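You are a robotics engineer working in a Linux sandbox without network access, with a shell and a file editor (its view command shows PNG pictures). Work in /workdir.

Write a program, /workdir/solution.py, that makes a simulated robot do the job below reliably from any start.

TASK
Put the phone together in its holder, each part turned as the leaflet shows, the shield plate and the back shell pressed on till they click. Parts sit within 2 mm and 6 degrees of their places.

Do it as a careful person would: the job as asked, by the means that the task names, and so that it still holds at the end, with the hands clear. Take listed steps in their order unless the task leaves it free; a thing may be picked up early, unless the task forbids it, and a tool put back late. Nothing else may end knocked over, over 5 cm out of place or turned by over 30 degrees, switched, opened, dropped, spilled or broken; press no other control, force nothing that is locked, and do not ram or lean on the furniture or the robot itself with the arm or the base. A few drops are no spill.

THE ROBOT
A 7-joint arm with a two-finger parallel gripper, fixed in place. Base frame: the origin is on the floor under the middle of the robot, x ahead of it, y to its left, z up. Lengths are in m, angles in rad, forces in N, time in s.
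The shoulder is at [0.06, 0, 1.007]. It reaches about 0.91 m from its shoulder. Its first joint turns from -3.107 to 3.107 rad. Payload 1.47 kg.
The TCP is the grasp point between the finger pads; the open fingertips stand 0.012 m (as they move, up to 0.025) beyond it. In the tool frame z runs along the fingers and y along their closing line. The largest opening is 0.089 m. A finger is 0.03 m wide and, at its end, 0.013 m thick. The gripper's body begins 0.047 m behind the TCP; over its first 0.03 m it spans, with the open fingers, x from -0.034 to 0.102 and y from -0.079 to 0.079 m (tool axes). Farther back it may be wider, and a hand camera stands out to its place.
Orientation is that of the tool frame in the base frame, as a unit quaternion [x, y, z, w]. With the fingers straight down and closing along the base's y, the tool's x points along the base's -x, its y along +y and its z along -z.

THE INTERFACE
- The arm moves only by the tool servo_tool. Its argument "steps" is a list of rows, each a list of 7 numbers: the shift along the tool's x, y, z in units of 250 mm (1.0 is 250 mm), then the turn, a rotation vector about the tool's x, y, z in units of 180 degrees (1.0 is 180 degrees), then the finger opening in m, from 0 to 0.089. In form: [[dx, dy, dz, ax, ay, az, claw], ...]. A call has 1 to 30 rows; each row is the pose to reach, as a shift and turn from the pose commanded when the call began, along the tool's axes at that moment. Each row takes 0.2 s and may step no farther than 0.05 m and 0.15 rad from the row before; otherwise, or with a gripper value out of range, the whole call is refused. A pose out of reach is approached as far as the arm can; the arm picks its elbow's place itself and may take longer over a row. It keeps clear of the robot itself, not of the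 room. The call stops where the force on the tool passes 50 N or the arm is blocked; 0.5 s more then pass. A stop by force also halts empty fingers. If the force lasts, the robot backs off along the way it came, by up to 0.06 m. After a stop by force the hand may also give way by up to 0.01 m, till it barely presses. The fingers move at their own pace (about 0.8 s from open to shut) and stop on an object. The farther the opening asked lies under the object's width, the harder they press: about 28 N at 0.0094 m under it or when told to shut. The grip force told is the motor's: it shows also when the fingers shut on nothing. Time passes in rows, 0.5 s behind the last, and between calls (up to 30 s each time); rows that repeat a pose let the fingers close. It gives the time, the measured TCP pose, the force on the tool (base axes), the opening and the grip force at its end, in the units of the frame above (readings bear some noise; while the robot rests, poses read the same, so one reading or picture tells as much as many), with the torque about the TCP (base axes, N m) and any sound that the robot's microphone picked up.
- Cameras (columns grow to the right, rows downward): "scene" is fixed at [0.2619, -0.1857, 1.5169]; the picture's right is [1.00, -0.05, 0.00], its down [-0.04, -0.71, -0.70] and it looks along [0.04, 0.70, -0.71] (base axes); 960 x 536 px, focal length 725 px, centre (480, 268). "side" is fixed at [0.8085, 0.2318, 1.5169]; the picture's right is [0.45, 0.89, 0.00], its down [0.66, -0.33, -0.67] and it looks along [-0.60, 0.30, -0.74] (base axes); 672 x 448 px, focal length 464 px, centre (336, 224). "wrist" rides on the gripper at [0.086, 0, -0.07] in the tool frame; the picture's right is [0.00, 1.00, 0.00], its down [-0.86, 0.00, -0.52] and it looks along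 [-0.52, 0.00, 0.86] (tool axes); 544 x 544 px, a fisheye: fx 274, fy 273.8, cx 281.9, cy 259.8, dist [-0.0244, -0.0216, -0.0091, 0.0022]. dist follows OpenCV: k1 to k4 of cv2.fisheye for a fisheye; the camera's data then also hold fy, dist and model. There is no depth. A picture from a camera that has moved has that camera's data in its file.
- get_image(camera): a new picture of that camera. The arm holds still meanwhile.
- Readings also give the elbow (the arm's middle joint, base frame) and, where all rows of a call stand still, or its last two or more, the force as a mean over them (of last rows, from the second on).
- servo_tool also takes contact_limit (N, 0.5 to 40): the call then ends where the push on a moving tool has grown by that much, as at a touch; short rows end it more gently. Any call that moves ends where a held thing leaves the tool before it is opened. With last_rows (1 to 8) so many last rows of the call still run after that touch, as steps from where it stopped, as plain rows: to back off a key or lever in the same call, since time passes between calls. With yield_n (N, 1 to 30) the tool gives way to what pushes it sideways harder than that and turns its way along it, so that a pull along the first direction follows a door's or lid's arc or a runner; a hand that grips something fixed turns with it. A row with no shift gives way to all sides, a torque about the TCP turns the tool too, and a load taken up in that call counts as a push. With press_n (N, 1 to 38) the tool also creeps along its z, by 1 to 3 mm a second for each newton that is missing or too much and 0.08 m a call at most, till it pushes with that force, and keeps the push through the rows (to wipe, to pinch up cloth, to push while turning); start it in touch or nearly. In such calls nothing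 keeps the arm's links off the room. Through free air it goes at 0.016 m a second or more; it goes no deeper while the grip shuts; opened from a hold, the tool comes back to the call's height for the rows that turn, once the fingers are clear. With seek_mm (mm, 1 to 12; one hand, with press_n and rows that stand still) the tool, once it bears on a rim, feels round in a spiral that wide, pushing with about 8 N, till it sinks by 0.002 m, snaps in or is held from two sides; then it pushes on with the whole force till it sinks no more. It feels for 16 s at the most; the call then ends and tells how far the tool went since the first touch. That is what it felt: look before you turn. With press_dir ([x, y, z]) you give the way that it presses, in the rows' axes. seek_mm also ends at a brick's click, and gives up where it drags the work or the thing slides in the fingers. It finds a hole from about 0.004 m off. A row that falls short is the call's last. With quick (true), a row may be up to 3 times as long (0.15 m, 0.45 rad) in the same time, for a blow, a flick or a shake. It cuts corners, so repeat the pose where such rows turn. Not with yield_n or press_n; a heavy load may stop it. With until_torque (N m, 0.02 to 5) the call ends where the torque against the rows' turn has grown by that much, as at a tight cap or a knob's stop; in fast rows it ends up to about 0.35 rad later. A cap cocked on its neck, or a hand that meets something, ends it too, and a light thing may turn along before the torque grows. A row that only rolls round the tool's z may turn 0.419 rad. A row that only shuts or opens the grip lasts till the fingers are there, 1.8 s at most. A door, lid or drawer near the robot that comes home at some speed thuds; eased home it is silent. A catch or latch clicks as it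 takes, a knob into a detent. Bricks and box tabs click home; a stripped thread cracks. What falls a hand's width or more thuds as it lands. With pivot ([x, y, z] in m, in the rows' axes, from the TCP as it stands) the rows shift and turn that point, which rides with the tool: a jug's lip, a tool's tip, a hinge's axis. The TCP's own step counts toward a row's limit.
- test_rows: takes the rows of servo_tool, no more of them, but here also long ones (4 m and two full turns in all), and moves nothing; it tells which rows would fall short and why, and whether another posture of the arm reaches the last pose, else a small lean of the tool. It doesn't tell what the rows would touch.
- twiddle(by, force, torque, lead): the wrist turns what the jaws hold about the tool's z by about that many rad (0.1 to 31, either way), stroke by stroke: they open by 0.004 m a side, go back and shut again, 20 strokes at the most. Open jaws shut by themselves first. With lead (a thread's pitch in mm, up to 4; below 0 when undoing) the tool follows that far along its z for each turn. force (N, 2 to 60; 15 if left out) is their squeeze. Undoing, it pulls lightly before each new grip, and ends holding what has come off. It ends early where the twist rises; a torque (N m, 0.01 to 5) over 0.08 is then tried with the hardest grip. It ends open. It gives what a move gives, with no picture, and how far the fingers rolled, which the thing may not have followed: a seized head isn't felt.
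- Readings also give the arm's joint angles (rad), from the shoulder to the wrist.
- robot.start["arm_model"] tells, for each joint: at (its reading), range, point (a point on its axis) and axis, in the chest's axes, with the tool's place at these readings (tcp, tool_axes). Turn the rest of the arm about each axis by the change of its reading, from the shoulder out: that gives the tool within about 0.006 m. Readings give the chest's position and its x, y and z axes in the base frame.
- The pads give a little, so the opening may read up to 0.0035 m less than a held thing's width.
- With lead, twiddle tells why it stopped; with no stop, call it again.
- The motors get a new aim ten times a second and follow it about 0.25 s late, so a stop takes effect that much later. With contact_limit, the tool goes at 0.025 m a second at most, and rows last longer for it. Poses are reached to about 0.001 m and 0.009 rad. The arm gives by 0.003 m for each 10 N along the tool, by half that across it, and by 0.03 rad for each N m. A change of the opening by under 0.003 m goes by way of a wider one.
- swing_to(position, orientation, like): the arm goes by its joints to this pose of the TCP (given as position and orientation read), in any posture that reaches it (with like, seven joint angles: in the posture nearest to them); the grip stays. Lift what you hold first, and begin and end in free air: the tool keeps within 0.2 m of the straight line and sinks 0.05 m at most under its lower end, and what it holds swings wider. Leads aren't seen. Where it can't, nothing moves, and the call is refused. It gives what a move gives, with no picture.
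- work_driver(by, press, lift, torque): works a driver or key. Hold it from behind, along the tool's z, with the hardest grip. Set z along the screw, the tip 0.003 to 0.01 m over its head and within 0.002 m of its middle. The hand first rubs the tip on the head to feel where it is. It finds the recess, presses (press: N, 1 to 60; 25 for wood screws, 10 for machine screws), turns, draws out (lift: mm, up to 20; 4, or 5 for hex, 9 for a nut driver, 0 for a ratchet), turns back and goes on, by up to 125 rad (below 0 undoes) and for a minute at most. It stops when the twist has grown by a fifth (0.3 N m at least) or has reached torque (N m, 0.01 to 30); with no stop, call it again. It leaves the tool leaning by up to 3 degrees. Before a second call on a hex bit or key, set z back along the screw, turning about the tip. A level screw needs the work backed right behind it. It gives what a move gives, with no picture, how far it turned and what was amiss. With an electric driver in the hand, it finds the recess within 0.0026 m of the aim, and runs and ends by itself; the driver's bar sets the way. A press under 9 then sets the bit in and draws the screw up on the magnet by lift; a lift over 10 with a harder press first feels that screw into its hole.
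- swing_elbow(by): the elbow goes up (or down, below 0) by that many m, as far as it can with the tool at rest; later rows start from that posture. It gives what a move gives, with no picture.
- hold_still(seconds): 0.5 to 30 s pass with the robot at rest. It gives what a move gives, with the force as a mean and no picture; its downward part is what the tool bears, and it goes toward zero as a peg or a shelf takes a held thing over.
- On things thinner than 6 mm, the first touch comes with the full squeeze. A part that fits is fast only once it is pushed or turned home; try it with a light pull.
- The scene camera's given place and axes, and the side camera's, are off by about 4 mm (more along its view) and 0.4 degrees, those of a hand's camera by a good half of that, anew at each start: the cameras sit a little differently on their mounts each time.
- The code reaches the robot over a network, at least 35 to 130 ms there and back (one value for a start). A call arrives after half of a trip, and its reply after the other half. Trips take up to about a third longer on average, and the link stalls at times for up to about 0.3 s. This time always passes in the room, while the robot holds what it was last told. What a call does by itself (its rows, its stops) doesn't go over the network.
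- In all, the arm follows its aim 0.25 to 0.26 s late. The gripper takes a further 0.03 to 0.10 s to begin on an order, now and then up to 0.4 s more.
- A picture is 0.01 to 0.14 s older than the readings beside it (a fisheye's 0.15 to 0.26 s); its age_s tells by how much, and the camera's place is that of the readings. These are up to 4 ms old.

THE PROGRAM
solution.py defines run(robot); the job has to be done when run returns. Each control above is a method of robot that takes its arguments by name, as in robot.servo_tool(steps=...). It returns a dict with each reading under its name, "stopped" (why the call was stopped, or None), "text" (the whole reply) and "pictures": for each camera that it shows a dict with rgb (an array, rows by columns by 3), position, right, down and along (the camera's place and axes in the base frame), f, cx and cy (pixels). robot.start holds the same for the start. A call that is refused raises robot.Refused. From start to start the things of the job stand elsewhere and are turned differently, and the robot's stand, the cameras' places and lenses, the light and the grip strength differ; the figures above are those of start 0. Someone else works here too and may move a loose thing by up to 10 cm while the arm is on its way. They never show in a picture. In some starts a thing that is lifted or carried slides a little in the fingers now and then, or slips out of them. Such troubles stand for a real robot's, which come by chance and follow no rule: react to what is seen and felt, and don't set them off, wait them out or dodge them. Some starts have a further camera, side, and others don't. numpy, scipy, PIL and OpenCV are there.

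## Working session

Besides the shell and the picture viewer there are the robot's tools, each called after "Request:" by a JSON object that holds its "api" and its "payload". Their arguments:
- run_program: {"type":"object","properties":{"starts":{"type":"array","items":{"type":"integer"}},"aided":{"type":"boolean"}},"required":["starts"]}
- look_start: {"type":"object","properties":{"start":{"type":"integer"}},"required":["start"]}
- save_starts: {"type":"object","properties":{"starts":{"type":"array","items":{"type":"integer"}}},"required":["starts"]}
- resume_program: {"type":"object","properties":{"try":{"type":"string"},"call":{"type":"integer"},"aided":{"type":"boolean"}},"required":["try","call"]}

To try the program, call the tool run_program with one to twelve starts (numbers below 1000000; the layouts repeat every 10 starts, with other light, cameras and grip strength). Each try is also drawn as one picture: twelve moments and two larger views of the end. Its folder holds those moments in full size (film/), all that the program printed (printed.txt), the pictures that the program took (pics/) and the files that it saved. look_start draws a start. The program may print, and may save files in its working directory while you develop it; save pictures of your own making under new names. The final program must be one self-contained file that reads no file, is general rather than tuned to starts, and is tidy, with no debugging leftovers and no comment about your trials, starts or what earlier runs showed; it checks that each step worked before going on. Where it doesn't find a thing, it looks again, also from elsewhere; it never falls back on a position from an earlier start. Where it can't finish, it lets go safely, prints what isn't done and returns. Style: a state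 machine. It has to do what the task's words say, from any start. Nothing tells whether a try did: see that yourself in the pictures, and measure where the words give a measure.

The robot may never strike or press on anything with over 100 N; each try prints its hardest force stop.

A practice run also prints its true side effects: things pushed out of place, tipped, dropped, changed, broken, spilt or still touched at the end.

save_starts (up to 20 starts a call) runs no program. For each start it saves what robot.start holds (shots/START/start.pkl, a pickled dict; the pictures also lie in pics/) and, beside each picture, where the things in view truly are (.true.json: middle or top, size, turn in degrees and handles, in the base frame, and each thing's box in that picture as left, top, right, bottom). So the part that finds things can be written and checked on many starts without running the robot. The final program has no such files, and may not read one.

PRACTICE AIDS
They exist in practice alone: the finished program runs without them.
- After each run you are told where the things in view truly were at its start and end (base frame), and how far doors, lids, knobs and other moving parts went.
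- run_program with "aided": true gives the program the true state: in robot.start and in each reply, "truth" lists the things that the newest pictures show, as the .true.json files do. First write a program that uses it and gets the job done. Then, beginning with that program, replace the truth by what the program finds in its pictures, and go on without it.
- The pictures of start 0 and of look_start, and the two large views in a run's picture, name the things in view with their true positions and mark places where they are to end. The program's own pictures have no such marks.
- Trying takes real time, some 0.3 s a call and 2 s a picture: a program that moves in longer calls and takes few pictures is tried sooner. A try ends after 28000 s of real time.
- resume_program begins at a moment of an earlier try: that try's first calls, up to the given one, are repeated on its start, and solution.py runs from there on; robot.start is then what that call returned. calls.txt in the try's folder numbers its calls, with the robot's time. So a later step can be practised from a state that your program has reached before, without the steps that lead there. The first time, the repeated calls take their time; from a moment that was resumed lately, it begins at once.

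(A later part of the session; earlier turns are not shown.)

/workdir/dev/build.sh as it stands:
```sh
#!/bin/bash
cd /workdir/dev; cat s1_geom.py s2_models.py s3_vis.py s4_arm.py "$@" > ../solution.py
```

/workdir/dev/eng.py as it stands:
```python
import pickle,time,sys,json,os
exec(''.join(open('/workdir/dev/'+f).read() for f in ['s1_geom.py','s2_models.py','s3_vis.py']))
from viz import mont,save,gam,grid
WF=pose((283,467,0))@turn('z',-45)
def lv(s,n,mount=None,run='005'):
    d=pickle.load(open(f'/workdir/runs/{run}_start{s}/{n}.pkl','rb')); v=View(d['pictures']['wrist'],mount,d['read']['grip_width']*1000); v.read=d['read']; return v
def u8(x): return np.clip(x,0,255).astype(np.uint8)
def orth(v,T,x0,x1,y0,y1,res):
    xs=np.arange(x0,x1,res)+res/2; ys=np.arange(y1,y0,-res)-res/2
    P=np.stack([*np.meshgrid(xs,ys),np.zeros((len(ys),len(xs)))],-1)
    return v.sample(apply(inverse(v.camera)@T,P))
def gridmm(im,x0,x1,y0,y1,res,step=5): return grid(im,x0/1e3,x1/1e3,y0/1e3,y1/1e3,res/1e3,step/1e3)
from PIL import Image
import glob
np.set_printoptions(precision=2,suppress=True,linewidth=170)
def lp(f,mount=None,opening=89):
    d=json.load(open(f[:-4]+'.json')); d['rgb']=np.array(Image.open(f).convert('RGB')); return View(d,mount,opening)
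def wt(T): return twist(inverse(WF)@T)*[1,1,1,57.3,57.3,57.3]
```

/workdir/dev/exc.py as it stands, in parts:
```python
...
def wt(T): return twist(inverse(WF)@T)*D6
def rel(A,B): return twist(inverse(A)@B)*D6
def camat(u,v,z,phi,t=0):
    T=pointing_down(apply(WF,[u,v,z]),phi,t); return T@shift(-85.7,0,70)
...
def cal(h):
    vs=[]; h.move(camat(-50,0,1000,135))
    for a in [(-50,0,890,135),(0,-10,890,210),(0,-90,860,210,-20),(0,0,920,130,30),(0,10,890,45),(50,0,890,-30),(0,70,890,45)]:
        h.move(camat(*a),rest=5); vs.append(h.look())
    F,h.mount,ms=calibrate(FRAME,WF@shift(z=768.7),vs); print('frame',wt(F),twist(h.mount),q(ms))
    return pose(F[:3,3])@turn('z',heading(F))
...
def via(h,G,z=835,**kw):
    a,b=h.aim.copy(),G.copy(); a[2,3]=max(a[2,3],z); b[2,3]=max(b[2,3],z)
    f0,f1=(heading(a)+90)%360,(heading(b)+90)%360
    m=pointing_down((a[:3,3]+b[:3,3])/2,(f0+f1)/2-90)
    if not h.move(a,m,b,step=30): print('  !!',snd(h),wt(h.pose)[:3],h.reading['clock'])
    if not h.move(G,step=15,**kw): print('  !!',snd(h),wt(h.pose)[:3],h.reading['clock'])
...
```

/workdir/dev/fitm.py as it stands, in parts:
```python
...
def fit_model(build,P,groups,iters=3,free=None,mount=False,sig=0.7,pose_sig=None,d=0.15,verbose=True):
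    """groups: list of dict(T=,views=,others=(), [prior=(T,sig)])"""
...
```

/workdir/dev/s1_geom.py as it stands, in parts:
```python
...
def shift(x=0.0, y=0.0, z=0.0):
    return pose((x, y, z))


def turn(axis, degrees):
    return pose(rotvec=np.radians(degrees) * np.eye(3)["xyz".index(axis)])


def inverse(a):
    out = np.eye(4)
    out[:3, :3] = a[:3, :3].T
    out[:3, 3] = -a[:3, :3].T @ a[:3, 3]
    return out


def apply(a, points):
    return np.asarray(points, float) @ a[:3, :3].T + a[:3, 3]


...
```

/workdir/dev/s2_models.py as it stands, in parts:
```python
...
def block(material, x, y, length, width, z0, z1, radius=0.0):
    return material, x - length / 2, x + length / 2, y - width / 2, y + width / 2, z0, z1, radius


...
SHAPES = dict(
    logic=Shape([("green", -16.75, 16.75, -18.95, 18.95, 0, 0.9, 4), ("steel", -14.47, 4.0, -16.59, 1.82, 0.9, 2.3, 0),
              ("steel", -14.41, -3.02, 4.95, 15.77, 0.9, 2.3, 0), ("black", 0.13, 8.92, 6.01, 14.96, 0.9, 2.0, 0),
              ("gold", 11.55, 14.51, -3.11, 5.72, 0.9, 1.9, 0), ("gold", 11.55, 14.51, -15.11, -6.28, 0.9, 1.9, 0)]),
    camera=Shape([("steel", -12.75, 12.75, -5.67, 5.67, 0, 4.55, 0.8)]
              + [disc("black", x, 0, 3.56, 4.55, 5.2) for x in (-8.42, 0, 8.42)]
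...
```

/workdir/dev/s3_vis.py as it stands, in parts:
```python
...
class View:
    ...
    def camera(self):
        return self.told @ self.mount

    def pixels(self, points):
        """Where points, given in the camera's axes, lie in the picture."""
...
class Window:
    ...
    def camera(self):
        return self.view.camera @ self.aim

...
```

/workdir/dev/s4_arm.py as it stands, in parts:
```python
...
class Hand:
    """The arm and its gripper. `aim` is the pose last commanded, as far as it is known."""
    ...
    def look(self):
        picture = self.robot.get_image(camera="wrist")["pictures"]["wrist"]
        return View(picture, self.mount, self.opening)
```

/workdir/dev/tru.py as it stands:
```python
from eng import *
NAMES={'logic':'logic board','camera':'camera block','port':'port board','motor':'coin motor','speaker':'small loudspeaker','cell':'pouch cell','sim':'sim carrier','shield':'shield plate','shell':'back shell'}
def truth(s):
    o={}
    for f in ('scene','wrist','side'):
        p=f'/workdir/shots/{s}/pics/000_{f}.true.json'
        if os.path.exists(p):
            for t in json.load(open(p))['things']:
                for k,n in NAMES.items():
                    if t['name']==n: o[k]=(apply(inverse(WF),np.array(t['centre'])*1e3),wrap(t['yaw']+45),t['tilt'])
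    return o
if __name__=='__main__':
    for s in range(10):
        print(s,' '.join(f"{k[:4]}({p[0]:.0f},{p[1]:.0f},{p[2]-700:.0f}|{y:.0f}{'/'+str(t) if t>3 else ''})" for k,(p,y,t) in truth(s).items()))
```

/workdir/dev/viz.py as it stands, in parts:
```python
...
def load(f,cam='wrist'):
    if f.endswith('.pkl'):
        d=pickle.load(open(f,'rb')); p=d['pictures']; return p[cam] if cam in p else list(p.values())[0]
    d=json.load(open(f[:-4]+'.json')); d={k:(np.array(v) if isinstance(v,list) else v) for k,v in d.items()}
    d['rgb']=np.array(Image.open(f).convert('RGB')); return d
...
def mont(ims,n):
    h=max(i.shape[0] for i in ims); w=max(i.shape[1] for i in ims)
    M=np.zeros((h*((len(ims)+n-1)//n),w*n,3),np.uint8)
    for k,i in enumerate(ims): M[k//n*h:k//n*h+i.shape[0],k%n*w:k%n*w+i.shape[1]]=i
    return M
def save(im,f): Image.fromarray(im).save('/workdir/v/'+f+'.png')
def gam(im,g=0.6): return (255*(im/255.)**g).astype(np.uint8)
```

View /workdir/v/a.png

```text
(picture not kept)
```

View /workdir/v/b.png

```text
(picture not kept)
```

```bash
cd /workdir/dev && cat fitm.py && ls ../runs/018_start42/pics | grep png | sort -n | tail -8 | tr '\n' ' '; ls ../runs/024_start42/pics | grep png | tr '\n' ' '; ls ../runs/020_start42/pics | grep png | tr '\n' ' '
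```

```text
from eng import *
np.set_printoptions(precision=3,suppress=True,linewidth=170)
def fit_model(build,P,groups,iters=3,free=None,mount=False,sig=0.7,pose_sig=None,d=0.15,verbose=True):
    """groups: list of dict(T=,views=,others=(), [prior=(T,sig)])"""
    free=free or list(P); P=dict(P); P0=dict(P); n=len(free); g=12 if mount else 6
    for it in range(iters):
        N=n+g*len(groups); H=np.zeros((N,N)); b=np.zeros(N)
        sh=Shape(build(P)); alts=[(Shape(build({**P,k:P[k]+d})),Shape(build({**P,k:P[k]-d}))) for k in free]
        tot=[]
        for gi,G in enumerate(groups):
            T=G['T']; o=n+g*gi
            for v in G['views']:
                w=Window(v,sh,T,3); 
                if G.get('others'): w.hide(sh,T,G['others'])
                m=Match(w,sh,T); tot.append(m.unexplained/max(m.detail,1e-6)); u=m.used
                if u.sum()<50: continue
                J=[]
                for a,c in alts:
                    ma,mc=Match(w,a,T),Match(w,c,T); J.append(-((ma.error-mc.error)*(ma.used&mc.used)[...,None])[u].ravel()/(2*d))
                L=sh.size.max()/2
                for k in range(6):
                    e=np.zeros(6); e[k]=d if k<3 else d/L*(3 if k<5 else 1)
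                    ma,mc=Match(w,sh,T@pose(e[:3],e[3:])),Match(w,sh,T@pose(-e[:3],-e[3:]))
                    J.append(-((ma.error-mc.error)*(ma.used&mc.used)[...,None])[u].ravel()/(2*e[k]))
                J=np.array(J).T
                if mount: J=np.hstack([J,-J[:,n:]@adjoint(inverse(T)@v.camera)])
                Wt=np.repeat(m.weight,3)/2000; idx=np.r_[0:n,o:o+g]
                H[np.ix_(idx,idx)]+=(J.T*Wt)@J; b[idx]+=(J.T*Wt)@m.error[u].ravel()
            Tp,sg=G.get('prior',(T,[5,5,5,.3,.3,.3])); st=1/np.square(sg)
            H[o:o+6,o:o+6]+=np.diag(st); b[o:o+6]+=st*twist(inverse(T)@Tp)
            if mount:
                st=1/np.square([3,3,3,.006,.006,.006]); H[o+6:o+12,o+6:o+12]+=np.diag(st); b[o+6:o+12]-=st*twist(G['views'][0].mount)
        H[:n,:n]+=np.eye(n)/sig**2; b[:n]+=np.array([P0[k]-P[k] for k in free])/sig**2*0.3
        x=np.linalg.solve(H,b)*1.3; sd=np.sqrt(np.diag(np.linalg.inv(H)))
        for i,k in enumerate(free): P[k]+=float(np.clip(x[i],-.7,.7))
        for gi,G in enumerate(groups):
            c=x[n+g*gi:n+g*gi+g]; G['T']=G['T']@pose(c[:3],c[3:6])
            if mount:
                M=G['views'][0].mount@pose(c[6:9],c[9:])
                for v in G['views']: v.mount=M
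        if verbose: print(it,'unexpl',np.mean(tot).round(3),'maxstep',np.abs(x[:n]).max().round(2),flush=True)
    print('dict('+','.join(f'{k}={P[k]:.2f}' for k in P)+')')
    print('sd',{k:round(float(s),2) for k,s in zip(free,sd) if s>0.12})
    return P
342_wrist.png 363_wrist.png 367_wrist.png 370_wrist.png 373_wrist.png 376_wrist.png 380_wrist.png 383_wrist.png 487_wrist.png 490_wrist.png 517_wrist.png 520_wrist.png 545_wrist.png 548_wrist.png 551_wrist.png 554_wrist.png 345_wrist.png 361_wrist.png 380_wrist.png 384_wrist.png 405_wrist.png 408_wrist.png 430_wrist.png 442_wrist.png 458_wrist.png 485_wrist.png 
```

```bash
cd /workdir/dev && export OMP_NUM_THREADS=1 OPENBLAS_NUM_THREADS=1 && cat > t11.py <<'E'
from eng import *
F,M=pickle.load(open('../runs/018_start42/cal.pkl','rb'))
fs=['018_start42/pics/367','018_start42/pics/376','020_start42/pics/384','020_start42/pics/408','024_start42/pics/551','024_start42/pics/554']
save(mont([gam(u8(lp(f'../runs/{f}_wrist.png',M).rgb),.8)[:450,30:510] for f in fs],3),'a')
E
python t11.py
```

```text
(no output)
```

View /workdir/v/a.png

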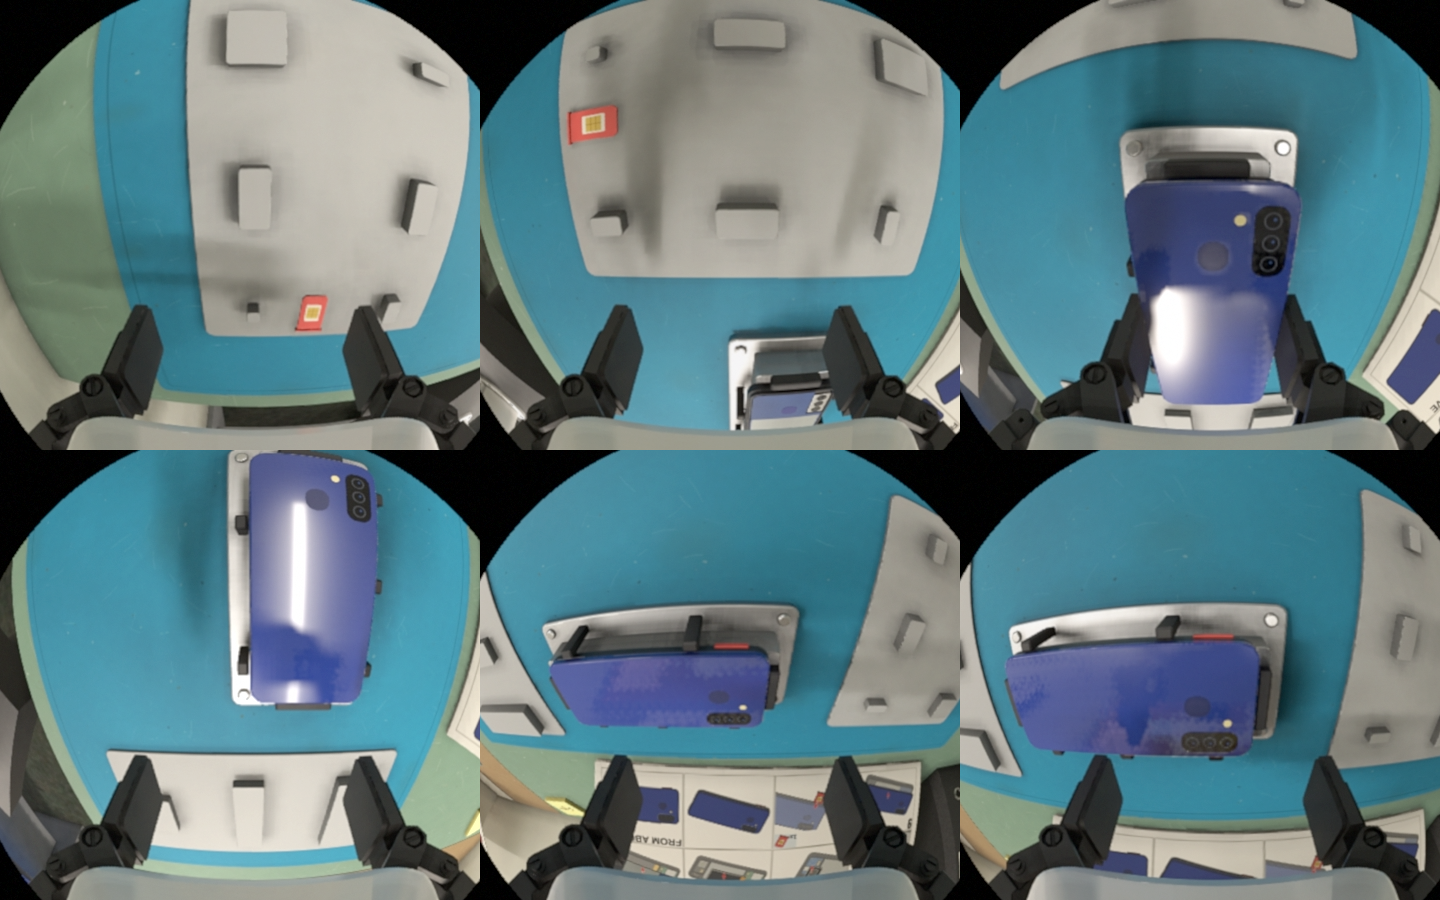

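```bash
cd /workdir && tail -1 runs/024_start42/calls.txt && cat > dev/ex17.py <<'E'
def run(robot):
    h=Hand(robot); F,h.mount=pickle.load(open('/workdir/runs/018_start42/cal.pkl','rb'))
    h.claw=89
    for a in [(205,-110,880,135),(205,-30,880,135),(205,60,880,135),(205,-30,930,135),(205,-30,880,45),(205,-130,880,225),(0,-120,870,225),(0,-100,900,225),(-100,0,870,135),(100,0,870,-40),(0,70,880,45)]:
        via(h,camat(*a),rest=5); h.look()
E
dev/build.sh exc.py ex17.py
```

```text
504 554.4 s get_image
```

Request:
{"api": "resume_program", "payload": {"try": "024_start42", "call": 504}}

```text
start 42: the program ran to its end; ended at 613 s after 35 calls; force stops 0; side effects: none; picture: runs/025_start42/film.png
truly, at the start (base frame, m): logic board middle [0.134, 0.672, 0.755], turned -45.0 degrees; camera block middle [0.131, 0.603, 0.748], turned -73.0 degrees; port board middle [0.082, 0.62, 0.755], turned -45.0 degrees; coin motor middle [0.094, 0.578, 0.747], turned -44.0 degrees; small loudspeaker middle [0.143, 0.56, 0.755], turned -45.0 degrees; pouch cell middle [0.346, 0.234, 0.756], turned -48.0 degrees; sim carrier middle [0.057, 0.545, 0.746], turned -47.0 degrees; shield plate middle [0.403, 0.307, 0.755], turned -53.0 degrees; back shell middle [0.473, 0.359, 0.756], turned -45.0 degrees; empty phone frame middle [0.283, 0.467, 0.772], turned -45.0 degrees; leaflet middle [0.396, 0.708, 0.873], turned -47.0 degrees
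truly, at the end (base frame, m): sim carrier middle [0.238, 0.487, 0.771], turned -45.0 degrees; back shell middle [0.283, 0.467, 0.776], turned -45.0 degrees; empty phone frame middle [0.283, 0.467, 0.772], turned -45.0 degrees; leaflet middle [0.396, 0.708, 0.873], turned -47.0 degrees
```

```bash
cd /workdir/dev && export OMP_NUM_THREADS=1 OPENBLAS_NUM_THREADS=1 && cat > t11.py <<'E'
from eng import *
F,M=pickle.load(open('../runs/018_start42/cal.pkl','rb'))
fs=sorted(glob.glob('../runs/025_start42/pics/*wrist.png'))[-11:]
V=[lp(f,M) for f in fs]
a=gridmm(u8(orth(V[3],WF@shift(z=754),120,290,-165,105,.3)[0]),120,290,-165,105,.3,10)
b=gridmm(gam(u8(orth(V[6],WF@shift(0,-30,0)@turn('x',90),-100,100,725,790,.25)[0])),-100,100,725,790,.25,10)
c=gam(u8(V[8].rgb[100:400,100:450])); d=gam(u8(V[10].rgb[60:360,60:500]))
im=np.zeros((900,1400,3),np.uint8); im[:a.shape[0],:a.shape[1]]=a; im[:260,580:1380]=b; im[280:580,580:930]=c; im[590:890,580:1020]=d; im[280:580,940:1380]=gam(u8(V[7].rgb[60:360,60:500]))
save(im,'a')
E
python t11.py
```

```text
(no output)
```

View /workdir/v/a.png

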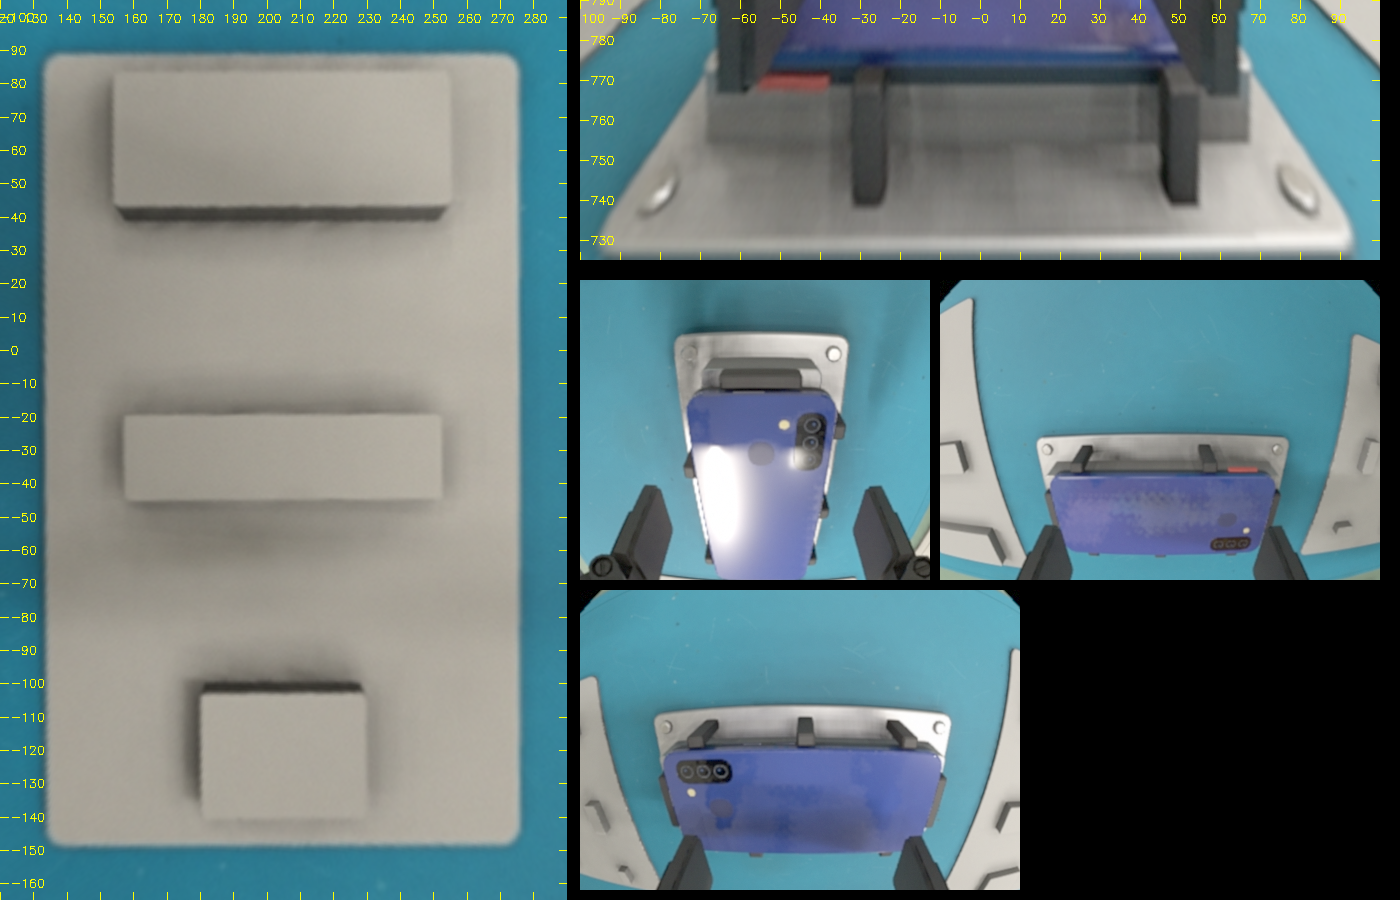

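```bash
cd /workdir/dev && export OMP_NUM_THREADS=1 OPENBLAS_NUM_THREADS=1 && cat > t12.py <<'E'
from fitm import *
F,M=pickle.load(open('../runs/018_start42/cal.pkl','rb'))
V=[lp(f'../runs/018_start42/pics/{k}_wrist.png',M) for k in (367,370,373,376,380,383)]
ped=dict(logic=(-250,40,23.5,26.5),camera=(-165,40,18,8),port=(-250,-33.3,14,26),speaker=(-165,-33.3,14,26),motor=(-250,-100,7,7),sim=(-165,-101,9,17))
for n,(u,v,a,b) in ped.items():
    G=dict(T=WF@shift(u,v,744.7),views=V); G['prior']=(G['T'],[3,3,.05,.001,.001,.002])
    P=fit_model(lambda P:[block('s',0,0,P['a'],P['b'],0,P['h'],0)],dict(a=a,b=b,h=9.),[G],iters=5,verbose=False,sig=1.5); print(n,wt(G['T']))
G=dict(T=WF@shift(-205,-25,742.2),views=V); G['prior']=(G['T'],[3,3,.05,.001,.001,.02])
P=fit_model(lambda P:[block('s',0,0,P['a'],P['b'],0,P['h'],P['r'])],dict(a=150,b=200,h=2.5,r=6),[G],iters=4,verbose=False,sig=1.5); print('tray',wt(G['T']))
fs=sorted(glob.glob('../runs/025_start42/pics/*wrist.png'))[-11:]
V=[lp(f,M) for f in fs[:6]]
for n,(u,v,a,b) in dict(shell=(204.5,63.3,101,40.5),shield=(204.7,-32,95,26),cell=(204.7,-122,49,39)).items():
    G=dict(T=WF@shift(u,v,744.7),views=V); G['prior']=(G['T'],[3,3,.05,.001,.001,.002])
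    P=fit_model(lambda P:[block('s',0,0,P['a'],P['b'],0,P['h'],0)],dict(a=a,b=b,h=9.),[G],iters=5,verbose=False,sig=1.5); print(n,wt(G['T']))
G=dict(T=WF@shift(205,-30,742.2),views=V); G['prior']=(G['T'],[3,3,.05,.001,.001,.02])
P=fit_model(lambda P:[block('s',0,0,P['a'],P['b'],0,P['h'],P['r'])],dict(a=150,b=250,h=2.5,r=6),[G],iters=4,verbose=False,sig=1.5); print('tray',wt(G['T']))
V=[lp(f,M) for f in fs[6:]]
G=dict(T=WF@shift(0,0,742.2),views=V,others=[(SHAPES['shell'],F@shift(z=4.85))]); G['prior']=(G['T'],[3,3,.05,.001,.001,.02])
P=fit_model(lambda P:[block('s',0,0,P['a'],P['b'],0,P['h'],P['r'])],dict(a=172,b=84,h=4,r=6),[G],iters=6,verbose=False,sig=1.5); print('base',wt(G['T']))
E
time python t12.py | grep -v "^sd"
```

```text
Still running in the background as job /tmp/bash_jobs.1000/dd910fb45e8d (pid 3572).
```

```bash
sleep 60; cat /tmp/bash_jobs.1000/dd910fb45e8d/stdout /tmp/bash_jobs.1000/dd910fb45e8d/stderr; top -bn1 | head -12
```

```text
dict(a=23.80,b=26.13,h=8.41)
logic [-250.112   40.167  744.703    0.034    0.012   -0.002]
dict(a=17.82,b=8.02,h=9.06)
camera [-165.564   39.448  744.751    0.004   -0.004    0.05 ]
dict(a=13.91,b=26.30,h=8.92)
port [-249.966  -32.694  744.705    0.01     0.011    0.024]
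dict(a=13.79,b=27.49,h=8.68)
speaker [-164.991  -33.205  744.655   -0.005    0.003    0.117]
dict(a=6.42,b=7.08,h=8.50)
motor [-250.006 -100.445  744.683    0.       0.001    0.008]
dict(a=9.20,b=16.60,h=8.69)
sim [-165.218 -100.168  744.682    0.006   -0.002    0.006]
dict(a=149.46,b=199.63,h=2.50,r=5.65)
tray [-204.938  -24.909  742.125   -0.042    0.147    0.067]
dict(a=99.33,b=39.96,h=11.68)
shell [204.449  61.992 744.747   0.001  -0.009   0.143]
dict(a=95.45,b=25.69,h=8.58)
shield [204.686 -32.168 744.64   -0.02    0.017   0.221]
dict(a=49.59,b=37.88,h=8.62)
cell [ 204.875 -122.228  744.629   -0.018    0.02     0.179]
dict(a=149.59,b=249.65,h=2.43,r=5.75)
tray [204.869 -30.115 742.2     0.09    0.034   0.105]
dict(a=170.15,b=83.65,h=4.09,r=5.82)
base [ -0.057  -0.416 742.167   0.096   0.042   0.046]

real	10m6.886s
user	9m37.695s
sys	0m20.521s
top - 13:31:04 up  2:59,  0 users,  load average: 0.32, 0.72, 0.48
Tasks: 72 total, 1 running, 71 sleep, 0 d-sleep, 0 stopped, 0 zombie
%Cpu(s):  2.2 us,  2.2 sy,  0.0 ni, 91.1 id,  2.2 wa,  0.0 hi,  0.0 si,  2.2 st 
MiB Mem :   3987.3 total,   3600.1 free,    335.4 used,    271.9 buff/cache     
MiB Swap:      0.0 total,      0.0 free,      0.0 used.   3651.9 avail Mem 

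  PID USER      PR  NI    VIRT    RES    SHR S  %CPU  %MEM     TIME+ COMMAND
 3700 agent     20   0    8484   5584   3324 R   4.8   0.1   0:00.02 top
    1 root      10 -10   67240  12948   9904 S   0.0   0.3   1:00.57 process_a+
    2 root      20   0       0      0      0 S   0.0   0.0   0:00.00 kthreadd
    3 root      20   0       0      0      0 S   0.0   0.0   0:00.00 pool_work+
    4 root       0 -20       0      0      0 I   0.0   0.0   0:00.00 kworker/R+
```

```bash
cd /workdir/dev
export OMP_NUM_THREADS=1 OPENBLAS_NUM_THREADS=1 && cat > t11.py <<'E'
from eng import *
C=pickle.load(open('cal.pkl','rb'))
np.set_printoptions(precision=0,suppress=True,linewidth=200)
for s in (0,1,4,5,6):
    o=[];m=[]
    for n in ['o0','c0','c1','c4','a0','a1','a4','a7','b0','b2']:
        v=lv(s,n,C[s][1]); im,ok=orth(v,WF@shift(z=745),-275,-135,-120,70,2); im2,ok2=orth(v,WF@shift(z=745),135,275,-150,90,2)
        p=np.vstack([im[ok],im2[ok2]]); o.append(np.median(p,0) if len(p) else np.zeros(3))
        im,ok=orth(v,WF@shift(z=742),-120,120,-190,120,2); m.append(np.median(im[ok],0))
    print(s,*o); print('   ',*m)
E
python t11.py
```

```text
0 [134. 130. 127.] [161. 155. 158.] [126. 123. 160.] [117. 113. 108.] [145. 139. 132.] [142. 137. 129.] [143. 138. 129.] [139. 135. 136.] [128. 123. 131.] [112. 108. 124.]
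    [ 46. 113. 136.] [ 46. 111. 133.] [ 46. 109. 124.] [ 41. 100. 119.] [ 52. 114. 136.] [ 59. 124. 147.] [ 61. 119. 140.] [ 58. 125. 149.] [ 36. 103. 125.] [ 36.  95. 115.]
1 [154. 152. 150.] [181. 178. 180.] [143. 142. 154.] [151. 149. 143.] [165. 163. 153.] [142. 140. 131.] [147. 145. 135.] [136. 134. 136.] [160. 157. 161.] [129. 126. 146.]
    [ 52. 129. 152.] [ 52. 124. 146.] [ 46. 111. 129.] [ 54. 132. 153.] [ 61. 143. 167.] [ 62. 139. 161.] [ 62. 131. 152.] [ 55. 129. 150.] [ 45. 128. 152.] [ 43. 117. 140.]
4 [119. 118. 120.] [133. 132. 139.] [107. 107. 140.] [116. 115. 115.] [129. 127. 126.] [120. 119. 117.] [124. 123. 120.] [107. 106. 112.] [111. 110. 123.] [102. 101. 121.]
    [ 38. 100. 127.] [ 38.  98. 123.] [ 36.  92. 110.] [ 40.  98. 122.] [ 46. 105. 133.] [ 51. 107. 134.] [ 51. 101. 126.] [ 45.  99. 124.] [ 30.  92. 117.] [ 32.  93. 119.]
5 [151. 155. 165.] [176. 180. 201.] [144. 148. 190.] [149. 153. 156.] [177. 180. 183.] [149. 153. 154.] [152. 156. 158.] [151. 154. 167.] [150. 154. 174.] [129. 132. 170.]
    [ 52. 135. 170.] [ 50. 128. 162.] [ 50. 128. 159.] [ 56. 144. 179.] [ 67. 157. 198.] [ 64. 146. 183.] [ 65. 140. 175.] [ 60. 144. 180.] [ 41. 126. 161.] [ 43. 130. 167.]
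6 [121. 117. 111.] [158. 152. 148.] [126. 123. 148.] [130. 126. 113.] [158. 152. 138.] [136. 131. 117.] [136. 131. 117.] [127. 122. 119.] [132. 126. 129.] [114. 110. 122.]
    [ 41. 103. 118.] [ 44. 107. 123.] [ 46. 110. 121.] [ 48. 117. 131.] [ 62. 132. 149.] [ 60. 125. 140.] [ 59. 113. 128.] [ 55. 117. 132.] [ 36. 103. 119.] [ 36. 108. 124.]
```

```bash
cd /workdir/dev && export OMP_NUM_THREADS=1 OPENBLAS_NUM_THREADS=1 && python tru.py && cat > t11.py <<'E'
from tru import *
C=pickle.load(open('cal.pkl','rb'))
ims=[]
for s,n in ((0,'camera'),(4,'motor'),(1,'sim'),(3,'camera'),(7,'motor')):
    p=truth(s)[n][0]
    for k in range(8):
        v=lv(s,f'a{k}',C[s][1]); c=v.pixels(apply(inverse(v.camera)@WF,p)); im=cv2.getRectSubPix(v.rgb,(80,80),tuple(map(float,c))); ims.append(cv2.resize(gam(u8(im),.8),(174,174),interpolation=cv2.INTER_CUBIC))
save(mont(ims,8),'a')
E
python t11.py
```

```text
0 logi(-234,36,53|-4/25) came(-163,27,51|-1/90) port(-245,-34,55|11) moto(-197,-70,47|24) spea(-177,-20,52|-21/36) cell(204,-122,56|0) sim(-183,-111,46|2) shie(206,-26,55|1) shel(204,62,56|0)
1 logi(-247,34,55|2) came(-205,-21,48|2) port(-250,-34,55|0) moto(-209,-74,47|-24) spea(-165,-33,55|0) cell(202,-126,56|1) sim(-155,-95,51|8/39) shie(210,-29,55|-11) shel(204,62,56|0)
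2 logi(-250,40,55|0) came(-204,-11,48|-28) port(-250,-34,55|0) moto(-212,-55,47|1) spea(-165,-33,55|0) cell(209,-120,56|-3) sim(-215,-105,46|-2) shie(198,-28,55|-8) shel(211,58,56|0)
3 logi(-228,29,52|-19/21) came(-164,25,48|-4) port(-250,-34,55|0) moto(-237,-83,47|-1) spea(-177,-49,51|38/34) cell(210,-125,56|-5) sim(-165,-101,55|0) shie(205,-33,55|0) shel(204,62,56|0)
4 logi(-250,40,55|0) came(-202,37,48|-11) port(-250,-34,55|0) moto(-166,32,50|4/69) spea(-180,-20,51|-2/30) cell(210,-127,56|-6) sim(-213,-73,46|-4) shie(195,-23,55|-2) shel(204,62,56|0)
5 logi(-235,39,54|1/28) came(-163,11,48|6) port(-250,-36,55|5) spea(-179,-33,51|0/31) cell(204,-122,56|0) sim(-165,-101,55|0) shie(206,-38,55|3) shel(200,63,56|-1)
6 logi(-250,40,55|0) came(-208,-16,48|9) port(-250,-34,55|0) moto(-250,-100,56|0) spea(-183,36,51|4/28) cell(199,-119,56|3) sim(-212,-75,46|-7) shie(214,-26,55|2) shel(204,62,56|0)
7 logi(-251,28,55|6) came(-199,27,48|3) port(-250,-34,55|0) moto(-244,-91,47|-7) spea(-164,-33,55|4) cell(204,-122,56|0) sim(-206,-84,46|-18) shie(202,-35,55|7) shel(204,62,56|0)
8 logi(-254,30,55|-5) came(-204,13,48|-22) port(-248,-33,55|0) spea(-159,-36,55|-5) cell(210,-121,56|-5) sim(-184,-96,46|18) shie(208,-23,55|-1) shel(195,61,56|2)
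9 logi(-223,28,51|1/16) came(-160,52,48|-2) port(-250,-40,55|-1) moto(-206,-40,47|4) spea(-165,-33,55|11) cell(209,-119,56|5) sim(-210,-87,46|21) shie(202,-26,55|-2) shel(204,62,56|0)
```

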